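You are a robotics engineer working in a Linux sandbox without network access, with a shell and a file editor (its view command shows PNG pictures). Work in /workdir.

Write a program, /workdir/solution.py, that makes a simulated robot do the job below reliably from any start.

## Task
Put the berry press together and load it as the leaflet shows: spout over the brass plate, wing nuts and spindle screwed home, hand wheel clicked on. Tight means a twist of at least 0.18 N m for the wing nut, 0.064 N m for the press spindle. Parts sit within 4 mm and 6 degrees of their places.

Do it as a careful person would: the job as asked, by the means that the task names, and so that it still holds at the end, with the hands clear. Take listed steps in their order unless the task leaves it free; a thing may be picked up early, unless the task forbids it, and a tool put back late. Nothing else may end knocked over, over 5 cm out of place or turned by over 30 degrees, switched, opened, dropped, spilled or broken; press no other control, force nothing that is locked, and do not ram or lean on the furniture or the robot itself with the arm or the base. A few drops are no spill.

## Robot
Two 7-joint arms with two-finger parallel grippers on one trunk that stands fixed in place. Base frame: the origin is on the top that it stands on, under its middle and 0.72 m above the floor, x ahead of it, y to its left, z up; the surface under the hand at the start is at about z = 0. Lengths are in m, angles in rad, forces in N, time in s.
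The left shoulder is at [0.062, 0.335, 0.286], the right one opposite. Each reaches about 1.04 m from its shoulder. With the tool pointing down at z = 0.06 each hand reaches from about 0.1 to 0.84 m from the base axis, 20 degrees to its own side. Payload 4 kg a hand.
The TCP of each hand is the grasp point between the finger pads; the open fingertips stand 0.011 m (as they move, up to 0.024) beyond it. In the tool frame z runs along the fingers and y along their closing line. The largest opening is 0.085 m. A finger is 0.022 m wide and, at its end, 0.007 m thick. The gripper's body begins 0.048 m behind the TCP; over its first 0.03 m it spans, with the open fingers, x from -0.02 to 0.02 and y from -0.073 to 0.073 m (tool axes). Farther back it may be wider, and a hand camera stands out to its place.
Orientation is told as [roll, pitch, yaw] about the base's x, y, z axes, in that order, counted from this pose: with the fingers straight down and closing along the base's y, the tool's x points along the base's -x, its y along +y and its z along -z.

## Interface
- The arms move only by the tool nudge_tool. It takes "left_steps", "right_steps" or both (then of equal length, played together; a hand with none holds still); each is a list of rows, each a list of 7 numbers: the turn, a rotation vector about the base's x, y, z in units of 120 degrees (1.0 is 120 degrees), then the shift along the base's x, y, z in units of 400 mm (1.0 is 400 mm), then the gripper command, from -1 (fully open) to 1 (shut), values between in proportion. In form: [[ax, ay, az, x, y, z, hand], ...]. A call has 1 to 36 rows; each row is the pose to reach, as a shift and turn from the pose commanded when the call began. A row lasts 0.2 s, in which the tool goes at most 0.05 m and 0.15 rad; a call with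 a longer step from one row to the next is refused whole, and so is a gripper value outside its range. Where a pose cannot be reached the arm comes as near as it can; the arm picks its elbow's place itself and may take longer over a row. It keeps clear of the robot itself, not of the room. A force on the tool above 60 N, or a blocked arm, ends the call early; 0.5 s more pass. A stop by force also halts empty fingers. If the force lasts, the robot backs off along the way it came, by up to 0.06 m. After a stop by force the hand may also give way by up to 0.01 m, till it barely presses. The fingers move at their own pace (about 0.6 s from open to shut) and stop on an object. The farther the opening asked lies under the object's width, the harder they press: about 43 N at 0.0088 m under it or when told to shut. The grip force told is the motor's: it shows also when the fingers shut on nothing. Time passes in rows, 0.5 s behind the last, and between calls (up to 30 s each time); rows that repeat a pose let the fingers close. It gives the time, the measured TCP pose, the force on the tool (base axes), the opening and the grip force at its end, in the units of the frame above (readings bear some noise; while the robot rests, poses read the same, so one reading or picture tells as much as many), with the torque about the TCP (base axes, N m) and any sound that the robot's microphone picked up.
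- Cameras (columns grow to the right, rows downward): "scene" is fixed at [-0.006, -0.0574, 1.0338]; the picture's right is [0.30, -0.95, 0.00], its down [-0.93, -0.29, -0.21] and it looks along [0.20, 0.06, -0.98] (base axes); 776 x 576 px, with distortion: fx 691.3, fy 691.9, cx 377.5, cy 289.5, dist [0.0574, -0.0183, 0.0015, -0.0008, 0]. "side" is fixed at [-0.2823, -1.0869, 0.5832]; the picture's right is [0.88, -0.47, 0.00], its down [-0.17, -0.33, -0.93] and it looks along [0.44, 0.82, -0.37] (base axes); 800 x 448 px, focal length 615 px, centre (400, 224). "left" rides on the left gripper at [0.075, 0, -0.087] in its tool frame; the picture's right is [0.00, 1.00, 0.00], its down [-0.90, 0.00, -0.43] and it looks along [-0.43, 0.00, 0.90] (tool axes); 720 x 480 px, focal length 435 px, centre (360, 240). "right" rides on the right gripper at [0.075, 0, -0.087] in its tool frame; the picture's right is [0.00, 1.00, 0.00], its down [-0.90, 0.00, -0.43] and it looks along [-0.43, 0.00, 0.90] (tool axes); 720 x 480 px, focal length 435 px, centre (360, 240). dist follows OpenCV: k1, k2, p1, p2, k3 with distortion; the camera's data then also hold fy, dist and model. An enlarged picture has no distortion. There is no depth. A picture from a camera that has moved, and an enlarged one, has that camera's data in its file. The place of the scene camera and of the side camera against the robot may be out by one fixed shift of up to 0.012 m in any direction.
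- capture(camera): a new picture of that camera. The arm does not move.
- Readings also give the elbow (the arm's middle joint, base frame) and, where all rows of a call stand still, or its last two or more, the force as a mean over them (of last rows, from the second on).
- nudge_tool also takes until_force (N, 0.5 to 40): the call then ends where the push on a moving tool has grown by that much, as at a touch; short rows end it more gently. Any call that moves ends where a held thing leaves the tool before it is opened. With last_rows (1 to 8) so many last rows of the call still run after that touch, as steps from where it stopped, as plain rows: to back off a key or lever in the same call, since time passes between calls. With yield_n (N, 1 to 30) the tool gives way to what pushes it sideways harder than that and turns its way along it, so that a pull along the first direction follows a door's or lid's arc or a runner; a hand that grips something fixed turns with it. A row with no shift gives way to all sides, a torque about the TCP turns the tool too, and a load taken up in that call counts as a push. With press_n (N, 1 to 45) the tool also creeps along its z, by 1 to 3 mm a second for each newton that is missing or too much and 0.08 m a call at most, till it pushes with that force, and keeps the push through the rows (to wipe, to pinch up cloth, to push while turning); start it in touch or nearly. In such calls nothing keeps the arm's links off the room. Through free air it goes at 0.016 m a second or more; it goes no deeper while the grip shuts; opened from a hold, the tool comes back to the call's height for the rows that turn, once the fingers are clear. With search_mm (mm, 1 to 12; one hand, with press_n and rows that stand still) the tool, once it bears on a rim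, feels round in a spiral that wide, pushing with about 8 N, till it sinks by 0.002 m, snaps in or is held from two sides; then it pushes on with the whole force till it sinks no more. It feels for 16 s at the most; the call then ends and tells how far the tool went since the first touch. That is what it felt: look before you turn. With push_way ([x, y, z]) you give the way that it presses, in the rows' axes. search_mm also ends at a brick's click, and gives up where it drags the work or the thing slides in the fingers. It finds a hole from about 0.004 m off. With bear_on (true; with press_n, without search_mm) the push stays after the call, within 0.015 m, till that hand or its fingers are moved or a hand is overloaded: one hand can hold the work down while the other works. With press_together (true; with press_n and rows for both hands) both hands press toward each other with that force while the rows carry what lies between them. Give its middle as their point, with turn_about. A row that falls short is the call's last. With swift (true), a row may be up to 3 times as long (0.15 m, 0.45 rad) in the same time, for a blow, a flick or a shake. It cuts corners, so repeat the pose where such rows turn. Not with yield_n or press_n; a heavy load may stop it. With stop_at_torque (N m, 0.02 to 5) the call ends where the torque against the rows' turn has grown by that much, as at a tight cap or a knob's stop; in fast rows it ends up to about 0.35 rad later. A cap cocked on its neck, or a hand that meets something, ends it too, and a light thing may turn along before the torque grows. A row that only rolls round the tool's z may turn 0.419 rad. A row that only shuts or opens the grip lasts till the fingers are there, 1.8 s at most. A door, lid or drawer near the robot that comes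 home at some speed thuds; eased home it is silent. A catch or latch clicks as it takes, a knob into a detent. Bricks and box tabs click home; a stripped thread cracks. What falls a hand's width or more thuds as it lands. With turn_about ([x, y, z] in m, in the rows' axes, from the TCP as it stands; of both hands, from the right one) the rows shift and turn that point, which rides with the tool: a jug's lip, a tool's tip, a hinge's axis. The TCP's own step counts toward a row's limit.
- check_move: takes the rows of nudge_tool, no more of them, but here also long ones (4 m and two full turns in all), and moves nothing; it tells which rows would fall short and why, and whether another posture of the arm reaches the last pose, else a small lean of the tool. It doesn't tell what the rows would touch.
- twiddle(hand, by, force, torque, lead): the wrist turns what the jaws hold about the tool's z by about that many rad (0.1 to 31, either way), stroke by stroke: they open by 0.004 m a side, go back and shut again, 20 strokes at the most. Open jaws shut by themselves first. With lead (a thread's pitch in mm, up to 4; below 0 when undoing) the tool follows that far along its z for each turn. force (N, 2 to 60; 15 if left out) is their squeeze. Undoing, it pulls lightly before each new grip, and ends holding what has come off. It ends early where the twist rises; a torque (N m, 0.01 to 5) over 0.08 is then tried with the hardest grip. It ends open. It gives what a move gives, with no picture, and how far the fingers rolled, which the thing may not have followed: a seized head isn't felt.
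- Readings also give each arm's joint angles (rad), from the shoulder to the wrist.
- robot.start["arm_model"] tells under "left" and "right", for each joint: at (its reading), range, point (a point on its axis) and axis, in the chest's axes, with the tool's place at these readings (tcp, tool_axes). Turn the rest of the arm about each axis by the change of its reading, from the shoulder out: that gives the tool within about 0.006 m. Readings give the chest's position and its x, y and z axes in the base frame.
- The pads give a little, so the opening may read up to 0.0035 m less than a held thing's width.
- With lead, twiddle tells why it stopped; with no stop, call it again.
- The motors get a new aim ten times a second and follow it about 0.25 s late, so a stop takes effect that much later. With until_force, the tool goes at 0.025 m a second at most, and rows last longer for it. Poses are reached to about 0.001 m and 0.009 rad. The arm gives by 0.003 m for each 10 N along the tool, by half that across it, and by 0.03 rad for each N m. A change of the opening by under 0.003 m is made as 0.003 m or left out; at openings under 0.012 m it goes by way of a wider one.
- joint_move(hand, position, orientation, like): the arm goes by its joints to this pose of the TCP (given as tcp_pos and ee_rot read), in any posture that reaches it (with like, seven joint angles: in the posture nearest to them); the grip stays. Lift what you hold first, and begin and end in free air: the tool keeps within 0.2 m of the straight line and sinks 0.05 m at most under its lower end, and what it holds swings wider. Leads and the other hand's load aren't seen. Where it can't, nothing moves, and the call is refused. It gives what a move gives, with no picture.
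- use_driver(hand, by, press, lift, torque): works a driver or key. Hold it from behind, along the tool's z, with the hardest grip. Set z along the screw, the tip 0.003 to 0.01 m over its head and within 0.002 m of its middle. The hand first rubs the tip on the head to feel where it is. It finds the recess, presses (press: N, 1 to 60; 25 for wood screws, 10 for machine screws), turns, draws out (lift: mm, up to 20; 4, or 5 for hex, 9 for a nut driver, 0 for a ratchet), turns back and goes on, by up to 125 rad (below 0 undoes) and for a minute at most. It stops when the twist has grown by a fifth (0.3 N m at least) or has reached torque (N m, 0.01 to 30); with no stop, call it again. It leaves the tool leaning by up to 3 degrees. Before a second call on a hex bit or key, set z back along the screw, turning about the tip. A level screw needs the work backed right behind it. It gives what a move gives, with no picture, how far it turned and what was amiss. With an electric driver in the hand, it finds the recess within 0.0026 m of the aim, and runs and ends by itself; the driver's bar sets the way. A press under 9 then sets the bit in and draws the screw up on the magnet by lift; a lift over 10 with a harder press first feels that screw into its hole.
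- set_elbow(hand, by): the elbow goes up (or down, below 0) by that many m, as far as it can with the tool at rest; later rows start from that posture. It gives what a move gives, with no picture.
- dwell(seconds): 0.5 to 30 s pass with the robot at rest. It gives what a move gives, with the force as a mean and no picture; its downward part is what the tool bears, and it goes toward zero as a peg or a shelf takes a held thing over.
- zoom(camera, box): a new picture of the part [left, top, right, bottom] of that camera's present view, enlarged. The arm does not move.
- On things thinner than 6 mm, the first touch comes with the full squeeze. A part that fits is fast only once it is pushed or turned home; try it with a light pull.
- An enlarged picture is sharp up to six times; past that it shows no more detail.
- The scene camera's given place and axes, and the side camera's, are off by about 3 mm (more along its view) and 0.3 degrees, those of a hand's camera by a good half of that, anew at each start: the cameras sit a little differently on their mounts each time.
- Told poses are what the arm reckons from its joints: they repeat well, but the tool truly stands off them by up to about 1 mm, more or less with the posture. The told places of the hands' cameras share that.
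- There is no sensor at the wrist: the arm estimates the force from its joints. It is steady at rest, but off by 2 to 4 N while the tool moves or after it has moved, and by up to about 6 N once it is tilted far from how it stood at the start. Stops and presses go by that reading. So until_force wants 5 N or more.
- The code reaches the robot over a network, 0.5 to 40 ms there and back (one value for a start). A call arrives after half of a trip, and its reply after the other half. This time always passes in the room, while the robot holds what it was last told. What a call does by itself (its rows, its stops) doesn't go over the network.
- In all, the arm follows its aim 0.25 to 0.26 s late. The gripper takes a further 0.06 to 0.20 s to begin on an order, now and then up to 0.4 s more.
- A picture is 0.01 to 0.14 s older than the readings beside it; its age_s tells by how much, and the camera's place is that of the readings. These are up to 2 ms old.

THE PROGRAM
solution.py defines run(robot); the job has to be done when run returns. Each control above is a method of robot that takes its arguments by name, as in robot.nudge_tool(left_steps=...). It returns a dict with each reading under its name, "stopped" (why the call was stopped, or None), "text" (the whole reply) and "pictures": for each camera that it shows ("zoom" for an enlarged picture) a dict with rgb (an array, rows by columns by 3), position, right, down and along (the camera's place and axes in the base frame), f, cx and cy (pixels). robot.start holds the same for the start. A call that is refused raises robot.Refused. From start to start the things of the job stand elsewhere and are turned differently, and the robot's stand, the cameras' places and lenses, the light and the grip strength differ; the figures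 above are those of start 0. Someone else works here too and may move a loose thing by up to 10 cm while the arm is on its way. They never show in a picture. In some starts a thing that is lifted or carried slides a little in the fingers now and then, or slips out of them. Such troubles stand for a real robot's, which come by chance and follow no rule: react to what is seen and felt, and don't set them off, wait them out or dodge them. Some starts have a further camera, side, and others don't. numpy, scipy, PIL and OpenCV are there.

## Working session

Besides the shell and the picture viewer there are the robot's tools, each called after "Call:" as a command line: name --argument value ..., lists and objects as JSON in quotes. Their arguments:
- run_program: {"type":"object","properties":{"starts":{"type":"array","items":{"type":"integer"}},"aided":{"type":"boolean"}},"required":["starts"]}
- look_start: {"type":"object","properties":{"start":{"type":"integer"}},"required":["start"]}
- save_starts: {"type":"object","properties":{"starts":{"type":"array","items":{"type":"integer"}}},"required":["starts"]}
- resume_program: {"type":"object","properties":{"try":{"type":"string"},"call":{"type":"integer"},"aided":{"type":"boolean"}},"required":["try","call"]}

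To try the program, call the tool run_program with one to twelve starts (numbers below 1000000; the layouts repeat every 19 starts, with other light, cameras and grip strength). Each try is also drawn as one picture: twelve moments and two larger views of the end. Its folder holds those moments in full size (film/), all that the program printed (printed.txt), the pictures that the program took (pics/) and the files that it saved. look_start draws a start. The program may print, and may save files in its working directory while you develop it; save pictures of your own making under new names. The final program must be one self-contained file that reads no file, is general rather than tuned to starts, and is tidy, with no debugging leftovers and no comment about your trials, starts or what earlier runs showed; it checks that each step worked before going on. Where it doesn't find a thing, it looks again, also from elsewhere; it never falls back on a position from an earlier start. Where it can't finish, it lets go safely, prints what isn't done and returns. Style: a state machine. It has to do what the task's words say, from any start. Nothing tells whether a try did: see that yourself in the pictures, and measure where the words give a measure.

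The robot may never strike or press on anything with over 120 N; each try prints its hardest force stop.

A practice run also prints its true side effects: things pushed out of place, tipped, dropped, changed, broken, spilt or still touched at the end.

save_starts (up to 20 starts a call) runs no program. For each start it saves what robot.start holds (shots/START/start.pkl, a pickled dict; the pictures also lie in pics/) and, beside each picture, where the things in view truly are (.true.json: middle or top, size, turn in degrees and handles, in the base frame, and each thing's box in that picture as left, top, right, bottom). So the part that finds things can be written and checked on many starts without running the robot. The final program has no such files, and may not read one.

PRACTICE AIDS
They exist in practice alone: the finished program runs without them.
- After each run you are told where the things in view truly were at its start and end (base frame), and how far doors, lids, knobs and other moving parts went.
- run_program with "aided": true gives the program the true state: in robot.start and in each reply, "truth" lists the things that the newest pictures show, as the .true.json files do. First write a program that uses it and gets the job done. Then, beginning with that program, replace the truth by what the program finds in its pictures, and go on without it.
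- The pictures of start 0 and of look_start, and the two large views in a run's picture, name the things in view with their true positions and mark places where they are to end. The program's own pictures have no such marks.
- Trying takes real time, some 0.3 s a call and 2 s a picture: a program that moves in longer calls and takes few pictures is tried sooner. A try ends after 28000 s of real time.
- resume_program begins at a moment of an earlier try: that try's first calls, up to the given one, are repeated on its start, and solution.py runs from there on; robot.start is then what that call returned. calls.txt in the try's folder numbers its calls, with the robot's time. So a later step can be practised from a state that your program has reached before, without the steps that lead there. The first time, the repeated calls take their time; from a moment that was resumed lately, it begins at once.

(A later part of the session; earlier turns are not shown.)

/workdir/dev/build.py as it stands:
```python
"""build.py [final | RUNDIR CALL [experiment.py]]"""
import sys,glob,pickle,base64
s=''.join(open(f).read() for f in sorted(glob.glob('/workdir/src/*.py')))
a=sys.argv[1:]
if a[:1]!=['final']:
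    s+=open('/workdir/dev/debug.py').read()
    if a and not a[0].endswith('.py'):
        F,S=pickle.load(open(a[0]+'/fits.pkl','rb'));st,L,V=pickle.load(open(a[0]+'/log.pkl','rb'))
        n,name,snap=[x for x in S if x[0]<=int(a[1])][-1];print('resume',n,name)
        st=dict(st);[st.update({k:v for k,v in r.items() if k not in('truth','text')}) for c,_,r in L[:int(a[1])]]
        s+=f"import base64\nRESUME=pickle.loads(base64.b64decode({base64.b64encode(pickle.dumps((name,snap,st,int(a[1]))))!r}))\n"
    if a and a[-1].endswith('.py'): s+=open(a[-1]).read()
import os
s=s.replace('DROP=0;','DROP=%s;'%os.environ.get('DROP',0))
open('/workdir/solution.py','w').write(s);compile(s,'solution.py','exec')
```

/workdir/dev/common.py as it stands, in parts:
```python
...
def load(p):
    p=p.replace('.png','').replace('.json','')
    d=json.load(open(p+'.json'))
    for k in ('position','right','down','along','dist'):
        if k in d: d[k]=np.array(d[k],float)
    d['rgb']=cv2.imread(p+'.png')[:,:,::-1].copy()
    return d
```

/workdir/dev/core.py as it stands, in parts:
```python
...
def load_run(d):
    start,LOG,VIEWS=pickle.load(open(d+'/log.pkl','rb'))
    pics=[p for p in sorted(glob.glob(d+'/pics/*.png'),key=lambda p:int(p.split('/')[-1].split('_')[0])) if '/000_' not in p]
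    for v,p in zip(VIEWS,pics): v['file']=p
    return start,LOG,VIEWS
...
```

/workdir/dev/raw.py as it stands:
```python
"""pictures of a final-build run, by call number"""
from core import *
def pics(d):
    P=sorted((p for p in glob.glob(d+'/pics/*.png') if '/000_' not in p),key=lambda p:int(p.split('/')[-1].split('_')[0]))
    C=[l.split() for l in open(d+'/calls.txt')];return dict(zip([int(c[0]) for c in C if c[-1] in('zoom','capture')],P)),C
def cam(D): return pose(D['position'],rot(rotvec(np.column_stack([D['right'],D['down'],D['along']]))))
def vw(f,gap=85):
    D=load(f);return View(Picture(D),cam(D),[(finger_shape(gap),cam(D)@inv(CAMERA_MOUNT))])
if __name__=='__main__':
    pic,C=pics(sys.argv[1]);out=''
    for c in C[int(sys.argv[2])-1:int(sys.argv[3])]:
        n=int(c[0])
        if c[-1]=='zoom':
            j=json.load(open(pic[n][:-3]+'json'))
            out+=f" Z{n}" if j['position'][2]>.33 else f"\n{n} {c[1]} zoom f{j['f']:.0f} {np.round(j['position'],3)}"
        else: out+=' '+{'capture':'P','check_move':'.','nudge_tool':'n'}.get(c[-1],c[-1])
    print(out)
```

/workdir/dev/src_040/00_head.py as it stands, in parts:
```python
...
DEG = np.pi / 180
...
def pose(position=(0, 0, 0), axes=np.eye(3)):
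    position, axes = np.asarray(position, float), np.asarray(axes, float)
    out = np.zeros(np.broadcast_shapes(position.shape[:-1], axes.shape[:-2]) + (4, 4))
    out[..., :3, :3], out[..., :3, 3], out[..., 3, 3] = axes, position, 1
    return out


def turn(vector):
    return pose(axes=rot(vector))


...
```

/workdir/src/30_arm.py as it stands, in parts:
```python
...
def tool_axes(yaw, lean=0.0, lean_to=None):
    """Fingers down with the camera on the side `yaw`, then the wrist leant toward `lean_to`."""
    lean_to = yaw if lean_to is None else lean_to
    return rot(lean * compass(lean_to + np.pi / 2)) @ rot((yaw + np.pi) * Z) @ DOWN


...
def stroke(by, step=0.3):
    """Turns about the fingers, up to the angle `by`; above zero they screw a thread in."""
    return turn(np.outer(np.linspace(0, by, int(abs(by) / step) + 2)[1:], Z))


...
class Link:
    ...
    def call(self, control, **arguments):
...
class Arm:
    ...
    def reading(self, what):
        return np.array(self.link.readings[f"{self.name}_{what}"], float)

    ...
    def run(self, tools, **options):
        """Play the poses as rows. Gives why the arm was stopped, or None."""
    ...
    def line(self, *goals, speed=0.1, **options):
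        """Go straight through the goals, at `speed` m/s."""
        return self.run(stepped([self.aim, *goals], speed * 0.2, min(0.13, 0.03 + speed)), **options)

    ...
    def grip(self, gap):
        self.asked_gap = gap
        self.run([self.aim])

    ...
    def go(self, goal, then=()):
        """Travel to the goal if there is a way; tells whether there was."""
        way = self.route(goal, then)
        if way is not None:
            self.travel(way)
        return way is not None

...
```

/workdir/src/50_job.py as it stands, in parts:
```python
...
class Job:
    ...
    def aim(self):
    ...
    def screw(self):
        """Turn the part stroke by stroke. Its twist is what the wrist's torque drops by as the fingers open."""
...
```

Call:
resume_program --try "041_start113" --call 596 --aided true

```text
start 113: the program ran to its end; ended at 871 s after 33 calls; force stops 0; side effects: none; picture: runs/042_start113/film.png
truly, at the start (base frame, m): press foot middle [0.247, 0.06, 0.07], turned -113.0 degrees; juice pan middle [0.431, 0.281, 0.022], turned -144.0 degrees; strainer plate middle [0.212, 0.246, 0.015], turned -24.0 degrees; slatted cage middle [0.208, 0.416, 0.037], turned 159.0 degrees; berry pouch middle [0.198, -0.123, 0.023], turned 46.0 degrees; press plate middle [0.262, -0.203, 0.022], turned -90.0 degrees; thrust block middle [0.22, -0.279, 0.021], turned -20.0 degrees; press yoke middle [0.351, -0.322, 0.018], turned 84.0 degrees; wing nut middle [0.434, -0.338, 0.007], turned 15.0 degrees; wing nut middle [0.462, -0.225, 0.02], turned 159.0 degrees; press spindle middle [0.346, -0.151, 0.021], turned 36.0 degrees; hand wheel middle [0.344, 0.438, 0.019], turned 121.0 degrees; berry press leaflet middle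 [0.622, 0.07, 0.133], turned -90.0 degrees; right berry press parts board middle [0.357, -0.195, 0.019], turned -90.0 degrees; left berry press parts board middle [0.362, 0.327, 0.005], turned -89.0 degrees
truly, at the end (base frame, m): press foot middle [0.247, 0.06, 0.07], turned -113.0 degrees; juice pan middle [0.241, 0.063, 0.026], turned -113.0 degrees; strainer plate middle [0.253, 0.058, 0.025], turned -57.0 degrees; slatted cage middle [0.254, 0.057, 0.052], turned 36.0 degrees; berry pouch middle [0.254, 0.058, 0.05], turned 53.0 degrees; press plate middle [0.254, 0.057, 0.08], turned -69.0 degrees; thrust block middle [0.254, 0.057, 0.089], turned -19.0 degrees; press yoke middle [0.254, 0.058, 0.121], turned 67.0 degrees; wing nut middle [0.281, 0.121, 0.133], turned -117.0 degrees; wing nut middle [0.226, -0.006, 0.134], turned -73.0 degrees; press spindle middle [0.346, -0.151, 0.022], turned 37.0 degrees; hand wheel middle [0.344, 0.438, 0.019], turned 121.0 degrees; right berry press parts board middle [0.357, -0.195, 0.019], turned -90.0 degrees; left berry press parts board middle [0.362, 0.327, 0.005], turned -89.0 degrees; berry press leaflet middle [0.622, 0.07, 0.133], turned -90.0 degrees
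{'name': 'press yoke', 'centre': [0.254, 0.058, 0.121], 'size': [0.168, 0.028, 0.018], 'yaw': 67.0, 'tilt': 0, 'foot_top_z': [0.112, 0.13]}
{'name': 'wing nut', 'centre': [0.28, 0.121, 0.133], 'size': [0.036, 0.016, 0.019], 'yaw': -117.0, 'tilt': 0, 'foot_top_z': [0.124, 0.143]}
{'name': 'wing nut', 'centre': [0.226, -0.006, 0.134], 'size': [0.036, 0.016, 0.019], 'yaw': -65.0, 'tilt': 0, 'foot_top_z': [0.124, 0.143]}
down None
[0.28  0.121 0.133] gap 16.0 1.9deg:0.10 4.2deg:0.11 6.5deg:0.15 8.7deg:0.09 11.3deg:0.10 13.8deg:-0.11 16.0deg:-0.22 18.2deg:-0.14 drop 0.03
    {'name': 'press yoke', 'centre': [0.254, 0.058, 0.121], 'yaw': 67.0, 'tilt': 0, 'foot_top_z': [0.112, 0.13]}
    {'name': 'wing nut', 'centre': [0.281, 0.121, 0.133], 'yaw': -117.0, 'tilt': 0, 'foot_top_z': [0.124, 0.143]}
    {'name': 'wing nut', 'centre': [0.226, -0.006, 0.134], 'yaw': -65.0, 'tilt': 0, 'foot_top_z': [0.124, 0.143]}
down None
[ 0.226 -0.006  0.134] gap 16.0 2.1deg:0.12 4.3deg:0.03 6.7deg:0.08 8.8deg:0.14 11.1deg:-0.15 13.7deg:-0.20 15.8deg:0.10 18.0deg:0.14 drop 0.13
    {'name': 'press yoke', 'centre': [0.254, 0.058, 0.121], 'yaw': 67.0, 'tilt': 0, 'foot_top_z': [0.112, 0.13]}
    {'name': 'wing nut', 'centre': [0.281, 0.121, 0.133], 'yaw': -117.0, 'tilt': 0, 'foot_top_z': [0.124, 0.143]}
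    {'name': 'wing nut', 'centre': [0.226, -0.006, 0.134], 'yaw': -73.0, 'tilt': 0, 'foot_top_z': [0.124, 0.143]}
fitted 8/11 real 52 cpu 2
```

```bash
cd /workdir; python dev/build.py final; cmp solution.py dev/final_041.py && echo restored
```

```text
restored
```

```bash
cd /workdir/dev; cat t37.py; grep -n "def nut_shape" -A12 ../src/12_parts.py; cat > t52.py <<'EOF'
from core import *
d=sys.argv[1];st,L,V=load_run(d)
for i in range(int(sys.argv[2]),min(len(L),int(sys.argv[3]))):
    c,a,r=L[i]
    if c=='nudge_tool':
        h='left' if 'left_steps' in a else 'right';rows=np.array(a[h+'_steps'])
        print(i+1,h[0],len(rows),f"turn {rows[-1,2]*120:.0f} t {r['time']} z {r[h+'_tcp_pos'][2]} yaw {r[h+'_ee_rot'][2]/DEG:.1f} gap {r[h+'_finger_gap']} g {r[h+'_gripper_force']}",r[h+'_force'],r[h+'_torque'],'S' if r['stopped'] else '')
EOF
python t52.py ../runs/042_start113 481 520; grep -n "SCREW\|VERIFY WING" ../runs/028_start57/log.txt
```

```text
"""twist at the last strokes of each screwing, and sounds"""
import pickle,sys,numpy as np,collections
for d in sys.argv[1:]:
    L=pickle.load(open(d+'/log.pkl','rb'))[1];S=pickle.load(open(d+'/fits.pkl','rb'))[1];o=[]
    for (n,name,s),(m,_,_) in zip(S,S[1:]):
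        if name!='screw': continue
        h=s['arm'];T=[]
        for i in range(n+1,m):
            a,b=L[i-1][2],L[i][2]
            if L[i][0]=='nudge_tool' and h+'_torque' in a and b[h+'_finger_gap']-a[h+'_finger_gap']>.004: T.append(a[h+'_torque'][2]-b[h+'_torque'][2])
        o.append(f"{len(T)}:{np.round(T[-3:],2)}")
    print(d[-11:],*o,dict(collections.Counter(str(r.get('heard'))[:28] for _,_,r in L if r.get('heard'))))
69:def nut_shape():
70-    """The wings stand along x."""
71-    s = Shape(0.8).tube(8, 0, 9.6, bore=4.3).wall(8, 1, 9).ring(8, 9.5).ring(8, 0.5)
72-    s.ring(4.3, 9.5).ring(5, 10.1).ring(4.3, 0.4)
73-    wing = [(8.2, 2.2), (11.7, 3.3), (17.8, 9.9), (17.9, 17.6), (13.4, 19), (6.9, 10.9)]
74-    for side in (-1, 1):
75-        s.hull([(side * x, y, z) for x, z in wing for y in (-1.85, 1.85)])
76-        for y, ((x0, z0), (x1, z1)) in itertools.product((-1.85, 1.85), zip(wing, wing[1:])):
77-            s.line((side * x0, y, z0), (side * x1, y, z1))
78-        for x, z in wing[2:5]:
79-            s.line((side * x, -1.6, z), (side * x, 1.6, z))
80-    return s
81-
483 r 1 turn 0 t 834.5 z 0.2594 yaw -135.3 gap 0.0464 g 0.0 [-0.5, 1.7, -1.8] [-0.19, -0.02, -0.14] 
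485 r 8 turn 18 t 836.7 z 0.2409 yaw -116.6 gap 0.0464 g 0.1 [-1.0, -1.4, -1.5] [0.08, -0.1, -0.07] 
486 r 18 turn -0 t 840.8 z 0.1514 yaw -116.7 gap 0.0464 g 0.2 [-0.1, 1.0, 0.0] [-0.21, -0.03, 0.02] 
487 r 1 turn 0 t 841.9 z 0.1513 yaw -116.7 gap 0.016 g 39.5 [2.0, 1.3, -0.1] [0.26, 0.0, 0.07] 
488 r 2 turn -2 t 842.8 z 0.1513 yaw -118.9 gap 0.016 g 39.1 [2.7, -0.9, 0.0] [0.07, 0.01, 0.12] 
489 r 2 turn -2 t 843.7 z 0.1513 yaw -121.2 gap 0.016 g 39.1 [3.6, -2.0, -0.2] [0.23, 0.11, 0.13] 
490 r 2 turn -2 t 844.6 z 0.1513 yaw -123.5 gap 0.016 g 39.0 [3.6, -1.4, -1.0] [0.14, -0.04, 0.17] 
491 r 2 turn -2 t 845.5 z 0.1513 yaw -125.7 gap 0.0157 g 38.7 [2.9, -1.5, -1.4] [0.28, -0.02, 0.11] 
492 r 2 turn -2 t 846.4 z 0.1513 yaw -128.3 gap 0.0157 g 38.5 [4.0, -2.1, -1.2] [0.32, 0.25, 0.12] 
493 r 2 turn -2 t 847.4 z 0.1513 yaw -130.8 gap 0.0157 g 38.8 [4.6, -2.2, -1.0] [0.17, 0.4, -0.09] 
494 r 2 turn -2 t 848.3 z 0.1513 yaw -133.0 gap 0.0154 g 38.0 [2.9, -1.3, -3.0] [0.23, 0.28, -0.2] 
495 r 2 turn -2 t 849.2 z 0.1513 yaw -135.2 gap 0.0154 g 38.5 [2.9, -1.6, -2.6] [0.12, 0.18, -0.12] 
496 r 1 turn 0 t 850.3 z 0.1513 yaw -135.2 gap 0.0461 g 0.1 [0.5, -0.5, -2.1] [0.15, 0.2, -0.15] 
497 r 5 turn 0 t 851.8 z 0.2418 yaw -135.1 gap 0.0461 g 0.1 [1.3, -0.2, -1.7] [0.16, 0.23, -0.05] 
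499 r 1 turn 0 t 852.5 z 0.2602 yaw -135.2 gap 0.0461 g 0.2 [1.3, 1.0, -1.7] [-0.09, 0.33, -0.08] 
501 r 12 turn 70 t 855.5 z 0.2408 yaw -64.8 gap 0.0461 g 0.1 [-0.1, -0.7, -1.6] [0.22, 0.22, 0.07] 
502 r 18 turn -0 t 859.6 z 0.1515 yaw -64.9 gap 0.0461 g 0.0 [-0.1, -0.1, -1.5] [0.09, 0.17, 0.09] 
503 r 1 turn 0 t 860.7 z 0.1512 yaw -64.9 gap 0.016 g 38.8 [3.7, -0.3, -1.7] [-0.04, 0.22, -0.05] 
504 r 2 turn -2 t 861.6 z 0.1511 yaw -67.1 gap 0.016 g 38.3 [0.9, -1.4, 0.9] [0.12, 0.26, 0.21] 
505 r 2 turn -2 t 862.5 z 0.1511 yaw -69.3 gap 0.016 g 38.9 [1.0, 0.0, -0.4] [0.05, 0.13, 0.12] 
506 r 2 turn -2 t 863.4 z 0.1511 yaw -71.7 gap 0.016 g 39.1 [0.8, -0.2, -0.2] [0.07, 0.05, 0.17] 
507 r 2 turn -2 t 864.3 z 0.1511 yaw -73.8 gap 0.016 g 38.7 [1.6, 0.3, -0.8] [0.06, 0.3, 0.23] 
508 r 2 turn -2 t 865.2 z 0.1511 yaw -76.1 gap 0.016 g 39.2 [1.0, 0.9, -1.0] [0.03, 0.32, -0.06] 
509 r 2 turn -2 t 866.1 z 0.1511 yaw -78.7 gap 0.016 g 38.4 [0.4, -1.0, -1.2] [0.21, 0.24, -0.11] 
510 r 2 turn -2 t 867.0 z 0.1511 yaw -80.8 gap 0.0157 g 38.9 [0.2, -0.6, -1.9] [0.06, 0.25, 0.19] 
511 r 2 turn -2 t 867.9 z 0.1511 yaw -83.0 gap 0.0157 g 38.4 [0.3, -0.7, 0.2] [0.23, 0.04, 0.23] 
512 r 1 turn 0 t 869.0 z 0.1511 yaw -83.5 gap 0.0464 g 0.0 [0.5, -0.8, -0.1] [0.22, 0.13, 0.1] 
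513 r 5 turn 0 t 870.5 z 0.2422 yaw -83.5 gap 0.0467 g 0.2 [1.4, 1.1, -0.6] [-0.02, 0.33, 0.02] 
260:[370 t485 cpu106] SCREW WING NUT right
324:[448 t607 cpu106] VERIFY WING NUT right
367:[499 t687 cpu118] SCREW WING NUT right
428:[575 t810 cpu118] VERIFY WING NUT right
520:[729 t1051 cpu178] SCREW PRESS SPINDLE right
```

```bash
cd /workdir; cat > dev/x113.py <<'EOF'
def EXPERIMENT(job):
    for t in job.scene.things: t.pose=None
    arm=job.scene.arms[1];job.arm=arm;arm.asked_gap=85
    def truth():
        r=job.link.call('capture',camera='right');return [t for t in r['truth'] if t['name'] in('wing nut',)]
    for t in truth():
        c=np.array(t['centre']);yaw=t['yaw']*DEG
        now=lambda:min(truth(),key=lambda u:np.linalg.norm(u['centre']-c))['yaw']
        tools=[pose((c[0],c[1],.1515),tool_axes(yaw+k*np.pi)) for k in (0,1)]
        tool=min(tools,key=arm.chain.strain)@turn(22*DEG*Z);arm.asked_gap=46
        arm.line(pose((.26-arm.aim[2,3])*Z)@arm.aim)
        assert arm.go(pose(.09*Z)@tool,[tool]);arm.line(tool,speed=.025,until_force=8);print(c,now())
        for k in range(9):
            arm.grip(0);y0=now();arm.run([arm.aim@turn(.12*Z)]);m=arm.reading('torque')[2];g=arm.gap;y1=now();arm.grip(46);m-=arm.reading('torque')[2]
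            print(f"  tool {arm.reading('ee_rot')[2]/DEG:.0f} gap {g:.1f} nut {y0} {y1} {now()} twist {m:.2f}")
            if m>.75: break
        arm.line(pose(.09*Z)@arm.aim)
EOF
python dev/build.py runs/028_start64 481 dev/x113.py; cd dev; python t52.py ../runs/028_start57 428 448 | cut -c1-150
```

```text
resume 481 pick
429 r 1 turn 0 t 573.7 z 0.1522 yaw -76.8 gap 0.0161 g 47.6 [-0.9, -0.1, 0.9] [-0.21, -0.12, -0.14] 
430 r 14 turn -158 t 577.0 z 0.1516 yaw 125.6 gap 0.0161 g 47.3 [1.4, -1.5, 1.2] [0.01, 0.0, -0.02] 
431 r 2 turn -23 t 577.9 z 0.1515 yaw 103.4 gap 0.0161 g 47.9 [0.8, 0.2, 1.5] [-0.14, 0.03, -0.14] 
432 r 1 turn 0 t 579.0 z 0.1515 yaw 103.3 gap 0.0456 g 0.1 [0.9, 0.2, 1.4] [-0.17, 0.06, -0.14] 
433 r 8 turn 158 t 582.3 z 0.1519 yaw -99.0 gap 0.0456 g 0.0 [0.7, -0.7, 0.2] [-0.02, -0.05, 0.01] 
434 r 1 turn 22 t 583.1 z 0.1514 yaw -76.4 gap 0.0456 g 0.0 [1.2, -0.2, 1.0] [-0.02, 0.0, -0.07] 
435 r 1 turn 0 t 584.3 z 0.1515 yaw -76.4 gap 0.0161 g 47.4 [1.5, -0.1, 1.2] [-0.04, -0.01, -0.07] 
436 r 14 turn -158 t 588.3 z 0.1508 yaw 125.8 gap 0.0161 g 48.0 [1.2, 1.8, -2.0] [-0.12, 0.01, 0.1] 
437 r 2 turn -23 t 590.0 z 0.1507 yaw 103.5 gap 0.0161 g 47.7 [1.2, 1.3, -2.3] [-0.09, -0.06, -0.11] 
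438 r 1 turn 0 t 591.6 z 0.1514 yaw 103.5 gap 0.0456 g 0.0 [0.3, 0.1, 0.5] [-0.13, -0.19, 0.02] 
439 r 8 turn 158 t 594.9 z 0.1514 yaw -99.0 gap 0.0456 g 0.1 [0.3, -1.4, 1.0] [0.2, -0.12, -0.04] 
440 r 1 turn 22 t 595.8 z 0.1514 yaw -76.0 gap 0.0456 g 0.1 [0.3, -0.5, 0.5] [-0.01, -0.02, -0.14] 
441 r 1 turn 0 t 596.9 z 0.1515 yaw -76.4 gap 0.0161 g 48.0 [1.1, 0.3, 0.5] [-0.03, -0.05, -0.16] 
442 r 14 turn -158 t 600.4 z 0.1509 yaw 158.2 gap 0.0149 g 47.4 [0.3, 0.0, 1.0] [-0.09, -0.01, -0.25] S
443 r 1 turn 0 t 601.5 z 0.1509 yaw 158.2 gap 0.046 g 0.1 [0.5, -0.4, 1.0] [-0.06, -0.03, -0.06] 
444 r 2 turn -0 t 602.4 z 0.1519 yaw 158.2 gap 0.046 g 0.0 [0.7, -0.8, 1.2] [-0.01, 0.0, -0.08] 
445 r 1 turn 0 t 604.0 z 0.1519 yaw 158.2 gap 0.0149 g 47.5 [0.4, -2.4, 2.5] [0.06, 0.0, -0.04] 
446 r 1 turn -11 t 604.8 z 0.1519 yaw 147.8 gap 0.0149 g 47.9 [1.2, -1.1, 1.2] [0.02, -0.12, 0.46] 
447 r 1 turn 0 t 605.9 z 0.1519 yaw 146.8 gap 0.046 g 0.1 [0.5, -0.3, 0.3] [-0.03, -0.09, 0.03] 
448 r 3 turn 0 t 607.0 z 0.1915 yaw 146.8 gap 0.046 g 0.0 [0.8, 0.2, 1.9] [0.02, 0.0, 0.01] 
```

Call:
resume_program --try "041_start113" --call 596 --aided true

```text
start 113: the program ran to its end; ended at 874 s after 55 calls; force stops 0; side effects: none; picture: runs/043_start113/film.png
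truly, at the start (base frame, m): press foot middle [0.247, 0.06, 0.07], turned -113.0 degrees; juice pan middle [0.431, 0.281, 0.022], turned -144.0 degrees; strainer plate middle [0.212, 0.246, 0.015], turned -24.0 degrees; slatted cage middle [0.208, 0.416, 0.037], turned 159.0 degrees; berry pouch middle [0.198, -0.123, 0.023], turned 46.0 degrees; press plate middle [0.262, -0.203, 0.022], turned -90.0 degrees; thrust block middle [0.22, -0.279, 0.021], turned -20.0 degrees; press yoke middle [0.351, -0.322, 0.018], turned 84.0 degrees; wing nut middle [0.434, -0.338, 0.007], turned 15.0 degrees; wing nut middle [0.462, -0.225, 0.02], turned 159.0 degrees; press spindle middle [0.346, -0.151, 0.021], turned 36.0 degrees; hand wheel middle [0.344, 0.438, 0.019], turned 121.0 degrees; berry press leaflet middle [0.622, 0.07, 0.133], turned -90.0 degrees; right berry press parts board middle [0.357, -0.195, 0.019], turned -90.0 degrees; left berry press parts board middle [0.362, 0.327, 0.005], turned -89.0 degrees
truly, at the end (base frame, m): press foot middle [0.247, 0.06, 0.07], turned -113.0 degrees; juice pan middle [0.241, 0.063, 0.026], turned -113.0 degrees; strainer plate middle [0.253, 0.058, 0.025], turned -57.0 degrees; slatted cage middle [0.254, 0.057, 0.052], turned 36.0 degrees; press plate middle [0.254, 0.057, 0.08], turned -69.0 degrees; thrust block middle [0.254, 0.057, 0.089], turned -19.0 degrees; press yoke middle [0.254, 0.058, 0.121], turned 67.0 degrees; wing nut middle [0.281, 0.121, 0.133], turned -124.0 degrees; wing nut middle [0.226, -0.006, 0.133], turned -95.0 degrees; press spindle middle [0.346, -0.151, 0.022], turned 37.0 degrees; hand wheel middle [0.344, 0.438, 0.019], turned 121.0 degrees; right berry press parts board middle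 [0.357, -0.195, 0.019], turned -90.0 degrees; left berry press parts board middle [0.362, 0.327, 0.005], turned -89.0 degrees; berry press leaflet middle [0.622, 0.07, 0.133], turned -90.0 degrees
[0.28  0.121 0.133] -117.0
  tool -146 gap 15.4 nut -117.0 -118.0 -118.0 twist 0.71
  tool -153 gap 15.7 nut -118.0 -123.0 -124.0 twist 1.01
[ 0.226 -0.006  0.134] -65.0
  tool -94 gap 14.7 nut -65.0 -71.0 -71.0 twist 0.13
  tool -101 gap 14.7 nut -71.0 -77.0 -77.0 twist 0.15
  tool -108 gap 14.7 nut -77.0 -82.0 -83.0 twist 0.49
  tool -114 gap 14.7 nut -83.0 -89.0 -89.0 twist 0.28
  tool -121 gap 15.4 nut -89.0 -94.0 -95.0 twist 0.80
fitted 8/11 real 72 cpu 1
```

```bash
cd /workdir; python dev/build.py final; cmp solution.py dev/final_041.py && echo restored
```

```text
restored
```

```bash
cd /workdir
cat > dev/x113.py <<'EOF'
def EXPERIMENT(job):
    for t in job.scene.things: t.pose=None
    arm=job.scene.arms[1];job.arm=arm;arm.asked_gap=85
    def truth():
        r=job.link.call('capture',camera='right');return [t for t in r['truth'] if t['name'] in('wing nut',)]
    for t in truth()[::-1]:
        c=np.array(t['centre']);yaw=t['yaw']*DEG
        now=lambda:min(truth(),key=lambda u:np.linalg.norm(u['centre']-c))
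        tools=[pose((c[0],c[1],.1515),tool_axes(yaw+k*np.pi)) for k in (0,1)]
        tool=min(tools,key=arm.chain.strain);arm.asked_gap=46
        arm.line(pose((.26-arm.aim[2,3])*Z)@arm.aim)
        assert arm.go(pose(.09*Z)@tool,[tool]);arm.line(tool,speed=.025,until_force=8);print(c,now()['yaw'])
        for cycle in range(3 if c[1]<.05 else 1):
            arm.line(tool@turn((yaw-now()['yaw']*DEG)*Z));arm.grip(19)
            arm.line(tool@turn(-(60 if c[1]<.05 else 85)*DEG*Z),speed=.05);y=now()['yaw']
            arm.line(tool@turn((yaw-y*DEG+36*DEG)*Z));out=[f"loose {y}:"]
            for k in range(20):
                arm.grip(19);arm.run(arm.aim@stroke(.1,.06));m=arm.reading('torque')[2];g=arm.gap;f=float(arm.reading('gripper_force'));arm.grip(46);m-=arm.reading('torque')[2];n=now()
                out.append(f"{n['yaw']:.0f}{'*'*(n['centre'][2]<.1335)}|{n['yaw']-arm.reading('ee_rot')[2]/DEG:.0f}|{g:.1f}|{f:.0f}N|{m:.2f}")
                if m>.75: break
            print(*out)
        arm.line(pose(.09*Z)@arm.aim)
EOF
python dev/build.py runs/028_start64 481 dev/x113.py
```

```text
resume 481 pick
```

Call:
resume_program --try "041_start113" --call 596 --aided true

```text
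start 113: the program ran to its end; ended at 1033 s after 221 calls; force stops 0; side effects: none; picture: runs/044_start113/film.png
truly, at the start (base frame, m): press foot middle [0.247, 0.06, 0.07], turned -113.0 degrees; juice pan middle [0.431, 0.281, 0.022], turned -144.0 degrees; strainer plate middle [0.212, 0.246, 0.015], turned -24.0 degrees; slatted cage middle [0.208, 0.416, 0.037], turned 159.0 degrees; berry pouch middle [0.198, -0.123, 0.023], turned 46.0 degrees; press plate middle [0.262, -0.203, 0.022], turned -90.0 degrees; thrust block middle [0.22, -0.279, 0.021], turned -20.0 degrees; press yoke middle [0.351, -0.322, 0.018], turned 84.0 degrees; wing nut middle [0.434, -0.338, 0.007], turned 15.0 degrees; wing nut middle [0.462, -0.225, 0.02], turned 159.0 degrees; press spindle middle [0.346, -0.151, 0.021], turned 36.0 degrees; hand wheel middle [0.344, 0.438, 0.019], turned 121.0 degrees; berry press leaflet middle [0.622, 0.07, 0.133], turned -90.0 degrees; right berry press parts board middle [0.357, -0.195, 0.019], turned -90.0 degrees; left berry press parts board middle [0.362, 0.327, 0.005], turned -89.0 degrees
truly, at the end (base frame, m): press foot middle [0.247, 0.06, 0.07], turned -113.0 degrees; juice pan middle [0.241, 0.063, 0.026], turned -113.0 degrees; strainer plate middle [0.253, 0.058, 0.025], turned -57.0 degrees; slatted cage middle [0.254, 0.057, 0.052], turned 36.0 degrees; press plate middle [0.254, 0.057, 0.08], turned -69.0 degrees; thrust block middle [0.254, 0.057, 0.089], turned -19.0 degrees; press yoke middle [0.254, 0.058, 0.121], turned 67.0 degrees; wing nut middle [0.281, 0.121, 0.133], turned -114.0 degrees; wing nut middle [0.226, -0.006, 0.133], turned -104.0 degrees; press spindle middle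 [0.346, -0.151, 0.022], turned 37.0 degrees; hand wheel middle [0.344, 0.438, 0.019], turned 121.0 degrees; left berry press parts board middle [0.362, 0.327, 0.005], turned -89.0 degrees; berry press leaflet middle [0.622, 0.07, 0.133], turned -90.0 degrees; right berry press parts board middle [0.357, -0.195, 0.019], turned -90.0 degrees
[ 0.226 -0.006  0.134] -65.0
loose -39.0: -46|35|19.5|1N|0.03 -52|34|19.8|1N|0.03 -59|33|19.2|1N|0.03 -63|35|19.5|1N|0.04 -68|36|20.5|2N|-0.01 -73|36|20.5|3N|0.23 -83|32|17.9|8N|0.26 -93*|27|19.8|0N|0.10 -93*|33|19.2|0N|0.01 -93*|39|21.1|19N|0.62 -99*|39|21.8|17N|0.60 -104*|40|21.8|18N|0.83
loose -39.0: -47|34|19.5|1N|0.00 -52|35|19.5|1N|0.05 -59|33|18.9|1N|0.04 -64|34|19.5|2N|0.07 -68|36|20.5|3N|0.09 -73|36|20.5|4N|0.15 -82|33|17.9|8N|0.17 -93*|28|15.7|24N|0.34 -93*|34|19.2|0N|0.07 -94*|38|21.1|19N|0.54 -99*|39|21.8|17N|0.61 -104*|40|21.8|17N|0.62 -109*|40|22.1|19N|0.93
loose -38.0: -47|33|18.9|2N|0.02 -52|33|19.2|1N|0.00 -57|34|19.2|1N|0.01 -62|35|19.5|1N|0.06 -68|35|19.5|2N|0.10 -77|31|17.6|7N|0.15 -86*|28|19.5|1N|-0.11 -86*|34|19.5|2N|0.06 -88*|38|20.8|17N|0.62 -99*|32|20.5|2N|0.00 -99*|38|20.8|17N|0.61 -104*|39|20.8|18N|1.01
[0.28  0.121 0.133] -117.0
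loose -65.0: -74|33|19.2|1N|0.04 -78|34|19.2|1N|-0.01 -83|35|19.8|2N|0.06 -88|36|20.5|5N|-0.10 -98*|32|17.6|7N|0.45 -108*|27|15.7|23N|0.13 -108*|33|19.2|1N|0.06 -108*|39|21.8|18N|0.52 -114*|39|21.1|19N|0.89
fitted 8/11 real 299 cpu 2
```

```bash
cd /workdir; python dev/build.py final; cmp solution.py dev/final_041.py && echo restored; cat runs/044_start113/printed.txt
```

```text
restored
[ 0.226 -0.006  0.134] -65.0
loose -39.0: -46|35|19.5|1N|0.03 -52|34|19.8|1N|0.03 -59|33|19.2|1N|0.03 -63|35|19.5|1N|0.04 -68|36|20.5|2N|-0.01 -73|36|20.5|3N|0.23 -83|32|17.9|8N|0.26 -93*|27|19.8|0N|0.10 -93*|33|19.2|0N|0.01 -93*|39|21.1|19N|0.62 -99*|39|21.8|17N|0.60 -104*|40|21.8|18N|0.83
loose -39.0: -47|34|19.5|1N|0.00 -52|35|19.5|1N|0.05 -59|33|18.9|1N|0.04 -64|34|19.5|2N|0.07 -68|36|20.5|3N|0.09 -73|36|20.5|4N|0.15 -82|33|17.9|8N|0.17 -93*|28|15.7|24N|0.34 -93*|34|19.2|0N|0.07 -94*|38|21.1|19N|0.54 -99*|39|21.8|17N|0.61 -104*|40|21.8|17N|0.62 -109*|40|22.1|19N|0.93
loose -38.0: -47|33|18.9|2N|0.02 -52|33|19.2|1N|0.00 -57|34|19.2|1N|0.01 -62|35|19.5|1N|0.06 -68|35|19.5|2N|0.10 -77|31|17.6|7N|0.15 -86*|28|19.5|1N|-0.11 -86*|34|19.5|2N|0.06 -88*|38|20.8|17N|0.62 -99*|32|20.5|2N|0.00 -99*|38|20.8|17N|0.61 -104*|39|20.8|18N|1.01
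[0.28  0.121 0.133] -117.0
loose -65.0: -74|33|19.2|1N|0.04 -78|34|19.2|1N|-0.01 -83|35|19.8|2N|0.06 -88|36|20.5|5N|-0.10 -98*|32|17.6|7N|0.45 -108*|27|15.7|23N|0.13 -108*|33|19.2|1N|0.06 -108*|39|21.8|18N|0.52 -114*|39|21.1|19N|0.89
fitted 8/11 real 299 cpu 2
```

```bash
cd /workdir/dev; cat > t53.py <<'EOF'
import pickle,sys,glob,numpy as np
np.set_printoptions(precision=2,suppress=True,linewidth=220)
def opens(L,n,m,h):
    T=[]
    for i in range(n+1,m):
        if L[i][0]!='nudge_tool': continue
        j=i-1
        while L[j][0]!='nudge_tool' and j>n: j-=1
        a,b=L[j][2],L[i][2]
        if h+'_torque' in a and b[h+'_finger_gap']-a[h+'_finger_gap']>.004:
            T.append((a[h+'_torque'][2]-b[h+'_torque'][2],((a[h+'_ee_rot'][2]-b[h+'_ee_rot'][2]+3.14159)%6.28318-3.14159)/.03,(b[h+'_joint angles'][6]-a[h+'_joint angles'][6])/.03,bool(a['stopped']),a[h+'_finger_gap']*1e3))
    return np.array(T)
if __name__=='__main__':
  free={0:[],1:[]}
  for d in sorted(glob.glob('../runs/028_*'))+['../runs/040_start102']:
    L=pickle.load(open(d+'/log.pkl','rb'))[1];S=pickle.load(open(d+'/fits.pkl','rb'))[1]
    for (n,name,s),(m,_,_) in zip(S,S[1:]):
        if name!='screw': continue
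        T=opens(L,n,m,s['arm']);k=int(sum(s['fitted'])==9);free[k]+=list(T[:-4] if not k else T[:2])
        print(d[-3:],'spindle' if k else 'nut',len(T),' '.join(f"{'S'*int(t[3])}{t[0]:.2f}/{t[1]:.2f}" for t in T[-5:]))
  for k in free:
    F=np.array(free[k])[:,:3];print(k,len(F),'mean',F.mean(0),'sd',F.std(0),'max',F.max(0),'min',F.min(0),np.corrcoef(F.T)[0])
  for d in('043','044'):
    L=pickle.load(open(f'../runs/{d}_start113/log.pkl','rb'))[1];print(opens(L,481,len(L),'right')[:,:3].T)
EOF
python t53.py
```

```text
t57 nut 14 0.01/0.00 0.00/0.07 -0.13/0.00 S-0.19/0.00 0.43/0.57
t57 nut 13 -0.02/0.00 0.11/0.00 0.07/0.07 S-0.19/-0.30 0.70/0.63
t57 spindle 8 0.02/0.00 S0.06/0.00 0.26/0.27 0.04/0.00 0.25/0.30
t58 nut 13 0.02/0.00 -0.02/0.00 0.02/0.00 S-0.17/-0.27 0.57/0.77
t58 nut 12 -0.02/0.07 -0.06/-0.17 0.02/0.00 S-0.17/-0.33 0.48/0.60
t58 spindle 9 0.01/0.00 0.00/0.00 0.03/-0.20 S-0.07/0.00 0.47/0.60
t59 nut 12 -0.03/0.00 -0.02/0.00 0.07/-0.03 S-0.12/-0.30 0.56/0.57
t59 nut 13 -0.03/0.00 0.02/0.00 -0.09/0.00 S-0.13/-0.33 0.61/0.80
t59 spindle 5 0.01/-0.07 0.00/0.00 0.11/0.00 S-0.09/0.00 0.30/0.20
t60 nut 12 0.03/0.07 -0.08/0.00 -0.05/-0.07 S-0.21/-0.10 0.54/0.57
t60 nut 13 0.00/0.00 0.03/0.07 0.08/0.00 S-0.12/-0.37 0.76/0.87
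t60 spindle 5 -0.05/0.13 0.04/0.00 0.10/0.00 S-0.10/0.00 0.33/0.30
t61 nut 14 -0.37/0.00 -0.01/0.00 -0.06/0.13 S-0.22/-0.30 0.59/0.57
t61 nut 14 -0.32/0.07 -0.19/-0.23 -0.04/0.00 S-0.22/-0.37 0.79/0.87
t61 spindle 6 0.14/0.03 0.17/0.10 -0.16/0.00 0.13/0.00 0.34/0.30
t62 nut 14 -0.09/-0.20 0.03/0.00 0.03/0.13 S-0.29/-0.30 0.60/0.60
t62 nut 14 0.03/-0.07 -0.01/-0.27 0.00/0.00 S-0.21/-0.13 0.77/0.73
t62 spindle 3 0.06/0.17 0.07/-0.23 0.33/0.07
t63 nut 12 0.03/0.00 -0.19/0.00 0.05/0.00 S-0.21/-0.23 0.71/0.87
t63 nut 14 0.01/0.00 -0.06/0.00 -0.08/-0.20 S-0.27/-0.27 0.67/0.63
t63 spindle 4 0.03/0.10 0.04/0.07 S-0.08/0.00 0.46/0.27
t64 nut 12 0.00/0.00 -0.01/-0.30 0.10/0.00 S-0.11/-0.07 0.66/0.83
t64 nut 13 -0.03/0.00 -0.04/0.00 -0.06/0.00 S-0.04/0.00 0.74/0.87
t64 spindle 4 -0.06/-0.10 0.10/-0.07 S-0.02/0.00 0.56/0.63
t65 nut 13 -0.03/0.00 0.02/-0.27 0.09/0.03 S-0.20/-0.33 0.99/1.00
t65 nut 12 -0.01/0.00 -0.04/-0.30 -0.02/0.00 S0.18/0.30 0.83/0.93
t65 spindle 5 0.04/-0.30 -0.08/-0.20 0.11/0.00 S-0.08/0.00 0.43/0.27
t66 nut 14 0.04/0.00 0.09/-0.03 0.10/0.00 S-0.15/-0.27 0.74/0.93
t66 nut 12 -0.03/0.00 -0.08/0.00 0.08/-0.30 S-0.22/-0.30 0.61/0.93
t66 spindle 4 -0.04/0.00 -0.06/0.00 0.19/0.00 0.27/0.00
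t67 nut 14 -0.03/0.00 0.04/0.07 0.06/0.00 S-0.17/-0.30 0.81/0.90
t67 nut 12 -0.03/0.13 -0.02/0.00 -0.06/-0.13 S-0.35/-0.30 0.44/0.63
t67 spindle 5 -0.06/-0.07 0.16/-0.30 0.08/0.00 S-0.19/-0.30 0.37/0.30
t68 nut 17 -0.03/0.00 -0.03/0.00 0.05/-0.07 S-0.26/-0.30 0.60/0.70
t68 nut 13 -0.02/-0.07 -0.03/0.00 0.20/0.00 S-0.19/-0.37 0.65/0.87
t68 spindle 8 -0.02/0.00 0.03/0.07 -0.02/0.00 S-0.03/0.00 0.28/0.30
102 nut 14 0.01/-0.07 -0.01/0.00 -0.17/0.00 S-0.14/-0.30 0.72/0.93
102 spindle 5 -0.05/0.20 0.00/0.13 0.09/0.13 S-0.09/0.00 0.33/0.30
0 230 mean [ 0.01 -0.01 -0.01] sd [0.08 0.11 0.11] max [0.38 0.43 0.37] min [-0.37 -0.37 -0.47] [ 1.   -0.18  0.13]
1 26 mean [ 0.02 -0.06  0.04] sd [0.09 0.15 0.16] max [0.24 0.2  0.3 ] min [-0.08 -0.33 -0.27] [ 1.   -0.36 -0.1 ]
[[ 0.71  1.01  0.13  0.15  0.49  0.28  0.8 ]
 [ 0.87  0.93  0.    0.27  0.37  0.3   0.63]
 [-0.9  -0.87  0.   -0.3  -0.3  -0.3  -0.53]]
[[ 0.03  0.03  0.03  0.04 -0.01  0.23  0.26  0.1   0.01  0.62  0.6   0.83  0.    0.05  0.04  0.07  0.09  0.15  0.17  0.34  0.07  0.54  0.61  0.62  0.93  0.02  0.    0.01  0.06  0.1   0.15 -0.11  0.06  0.62  0.    0.61
   1.01  0.04 -0.01  0.06 -0.1   0.45  0.13  0.06  0.52  0.89]
 [ 0.    0.    0.3   0.    0.3   0.37  0.37  0.   -0.03  0.6   0.63  0.9   0.    0.    0.03  0.    0.3   0.3   0.6   0.43  0.07  0.57  0.7   0.9   0.87  0.    0.    0.    0.    0.23  0.    0.3   0.    0.57  0.    0.47
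   0.93  0.    0.    0.1   0.3   0.3   0.4   0.    0.57  0.87]
 [ 0.    0.   -0.23  0.   -0.27 -0.3  -0.23 -0.27  0.   -0.53 -0.53 -0.7   0.    0.    0.    0.   -0.2  -0.23 -0.23 -0.33  0.   -0.5  -0.6  -0.73 -0.77  0.    0.    0.    0.   -0.23 -0.23 -0.23  0.   -0.53  0.   -0.33
  -0.73  0.    0.   -0.1  -0.23 -0.27 -0.33  0.   -0.5  -0.8 ]]
```

```bash
cd /workdir/dev; python raw.py ../runs/041_start113 640 744 | cut -c1-220; grep -n "def spindle_shape" -A12 ../src/12_parts.py
```

```text
 n . n
643 904.7 zoom f811 [ 0.495 -0.102  0.191] . n
646 911.7 zoom f814 [0.263 0.132 0.295] n P n n n n n n n n n n n n n n n n n n n n n n n n n n n n n n n n n n n n n n n n n n n n . n
695 989.1 zoom f550 [0.338 0.069 0.33 ]
696 989.2 zoom f1034 [0.338 0.069 0.33 ] n Z698 Z699 . n
702 995.7 zoom f1071 [0.444 0.374 0.192] n
704 997.4 zoom f1071 [0.443 0.505 0.192] . n n
708 1001.2 zoom f932 [0.431 0.464 0.139] n n
711 1004.8 zoom f803 [0.428 0.463 0.108] n . n
715 1010.7 zoom f803 [ 0.306 -0.014  0.281] n P n n n . n Z723 Z724 n Z726 Z727 n . n n n n n . n Z737 Z738 n Z740 Z741 . n joint_move
83:def spindle_shape():
84-    s = Shape(0.8).tube(4.4, 0, 2).tube(5.5, 1.5, 45).tube(13.4, 44.2, 56.5).tube(12.6, 56, 57.3)
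85-    s.tube(5, 56, 67.2).tube(4, 67, 68.2).wall(5.9, 2, 40).wall(13.8, 45, 56).wall(5, 57.7, 66.7)
86-    s.ring(13.7, 44.2).ring(13.7, 56.5).ring(12.9, 57.3).ring(5, 57.3).ring(4.1, 68.2)
87-    s.spacing = 0.4
88-    return s.ring(5.7, 0.8)
89-
90-
91-def wheel_shape():
92-    s = Shape(1.5).tube(29, 2.5, 10.5, bore=22.9).tube(27, 0.5, 12.5, bore=22.9).tube(11, 0, 15.5)
93-    s.tube(3, 15, 18).ring(29, 10.5).ring(29, 2.5).wall(29, 3, 10).ring(11, 15.5).ring(5.5, 0)
94-    return s.ring(27, 12.5).ring(22.9, 12.5).ring(27, 0.5).ring(22.9, 0.5)
95-
```

```bash
cd /workdir; cat > dev/x113.py <<'EOF'
def EXPERIMENT(job):
    for t in job.scene.things: t.pose=None
    arm=min(job.scene.arms,key=lambda a:a.parked);job.arm=arm;arm.asked_gap=85
    def truth(): return job.link.call('capture',camera=arm.name)['truth']
    T=truth()
    for name,z,span,back,steps in(('press spindle',.169,36,100,[.25]*14+[1.]*5),('wing nut',.1515,46,0,[.2]*10)):
        t=[t for t in T if t['name']==name][-1];c=np.array(t['centre']);yaw=t['yaw']*DEG
        def now():
            A=truth();u=min([u for u in A if u['name']==name],key=lambda u:np.linalg.norm(u['centre']-c));return u['yaw'],[u['yaw'] for u in A if u['name']=='press foot']
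        tools=[pose((c[0],c[1],z),tool_axes(yaw+k*np.pi)) for k in (0,1)]
        tool=min(tools,key=arm.chain.strain);arm.asked_gap=span
        arm.line(pose((.28-arm.aim[2,3])*Z)@arm.aim)
        assert arm.go(pose(.09*Z)@tool,[tool]);arm.line(tool,speed=.025,until_force=8);print(name,c,now())
        if back: arm.grip(0);arm.run(arm.aim@stroke(-back*DEG));arm.grip(span);print('loose',now())
        for s in steps:
            if s>.5: arm.line(tool)
            arm.grip(0);arm.run(arm.aim@stroke(s,.21));m=arm.reading('torque')[2];y=arm.reading('ee_rot')[2];g=arm.gap;arm.grip(span);m-=arm.reading('torque')[2];y-=arm.reading('ee_rot')[2]
            print(f"{now()} gap {g:.1f} {m:.2f}/{y/.03:.2f}",job.link.heard)
        arm.line(pose(.09*Z)@arm.aim)
EOF
python dev/build.py runs/028_start64 481 dev/x113.py
```

```text
resume 481 pick
```

Call:
resume_program --try "041_start113" --call 697 --aided true

```text
start 113: the program ran to its end; ended at 1123 s after 139 calls; force stops 0; side effects: none; picture: runs/045_start113/film.png
truly, at the start (base frame, m): press foot middle [0.247, 0.06, 0.07], turned -113.0 degrees; juice pan middle [0.431, 0.281, 0.022], turned -144.0 degrees; strainer plate middle [0.212, 0.246, 0.015], turned -24.0 degrees; slatted cage middle [0.208, 0.416, 0.037], turned 159.0 degrees; berry pouch middle [0.198, -0.123, 0.023], turned 46.0 degrees; press plate middle [0.262, -0.203, 0.022], turned -90.0 degrees; thrust block middle [0.22, -0.279, 0.021], turned -20.0 degrees; press yoke middle [0.351, -0.322, 0.018], turned 84.0 degrees; wing nut middle [0.434, -0.338, 0.007], turned 15.0 degrees; wing nut middle [0.462, -0.225, 0.02], turned 159.0 degrees; press spindle middle [0.346, -0.151, 0.021], turned 36.0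 degrees; hand wheel middle [0.344, 0.438, 0.019], turned 121.0 degrees; berry press leaflet middle [0.622, 0.07, 0.133], turned -90.0 degrees; right berry press parts board middle [0.357, -0.195, 0.019], turned -90.0 degrees; left berry press parts board middle [0.362, 0.327, 0.005], turned -89.0 degrees
truly, at the end (base frame, m): press foot middle [0.247, 0.06, 0.07], turned -114.0 degrees; juice pan middle [0.241, 0.062, 0.026], turned -114.0 degrees; strainer plate middle [0.253, 0.057, 0.025], turned -58.0 degrees; slatted cage middle [0.254, 0.057, 0.052], turned 35.0 degrees; berry pouch middle [0.254, 0.057, 0.05], turned 52.0 degrees; press plate middle [0.254, 0.057, 0.08], turned -70.0 degrees; thrust block middle [0.254, 0.057, 0.089], turned -19.0 degrees; press yoke middle [0.254, 0.057, 0.121], turned 66.0 degrees; wing nut middle [0.281, 0.12, 0.133], turned -118.0 degrees; wing nut middle [0.226, -0.006, 0.133], turned -143.0 degrees; press spindle middle [0.254, 0.057, 0.137], turned 163.0 degrees; hand wheel middle [0.344, 0.438, 0.019], turned 121.0 degrees; right berry press parts board middle [0.357, -0.195, 0.019], turned -90.0 degrees; berry press leaflet middle [0.622, 0.07, 0.133], turned -90.0 degrees; left berry press parts board middle [0.362, 0.327, 0.005], turned -89.0 degrees
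press spindle [0.254 0.058 0.138] (-158.0, [-113.0])
loose (-57.0, [-113.0])
(-72.0, [-113.0]) gap 28.2 0.11/0.00 
(-86.0, [-113.0]) gap 28.2 -0.02/0.00 
(-100.0, [-113.0]) gap 28.2 -0.01/0.00 
(-115.0, [-113.0]) gap 28.2 -0.02/0.00 
(-129.0, [-113.0]) gap 28.2 -0.01/0.00 
(-143.0, [-113.0]) gap 28.2 0.04/0.00 
(-158.0, [-113.0]) gap 28.2 0.00/0.00 
(-172.0, [-113.0]) gap 28.2 -0.03/0.00 
(174.0, [-113.0]) gap 28.2 0.10/0.00 
(163.0, [-113.0]) gap 28.2 0.29/0.57 
(163.0, [-113.0]) gap 27.2 0.66/0.57 
(163.0, [-113.0]) gap 28.2 0.36/0.43 
(163.0, [-113.0]) gap 27.2 0.47/0.47 
(163.0, [-113.0]) gap 28.2 0.45/0.30 
(163.0, [-113.0]) gap 27.2 0.25/0.60 
(163.0, [-113.0]) gap 27.2 0.59/0.60 
(163.0, [-113.0]) gap 27.2 0.56/0.47 
(163.0, [-113.0]) gap 27.2 0.51/0.60 
(163.0, [-113.0]) gap 27.2 0.52/0.60 
wing nut [ 0.226 -0.006  0.134] (-65.0, [-113.0])
(-74.0, [-113.0]) gap 16.0 0.21/0.27 
(-74.0, [-113.0]) gap 15.7 -0.06/0.00 
(-76.0, [-113.0]) gap 14.7 0.14/0.00 
(-85.0, [-113.0]) gap 14.7 0.41/0.33 
(-96.0, [-113.0]) gap 15.4 0.57/0.63 
(-106.0, [-113.0]) gap 15.4 0.72/0.93 
(-116.0, [-113.0]) gap 15.7 1.11/1.20 
(-126.0, [-113.0]) gap 16.0 1.07/1.30 
(-136.0, [-113.0]) gap 16.6 1.27/1.50 
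(-143.0, [-114.0]) gap 19.2 1.49/1.50 
fitted 8/11 real 218 cpu 2
```

```bash
cd /workdir; python dev/build.py final; cmp solution.py dev/final_041.py && echo restored
```

```text
restored
```

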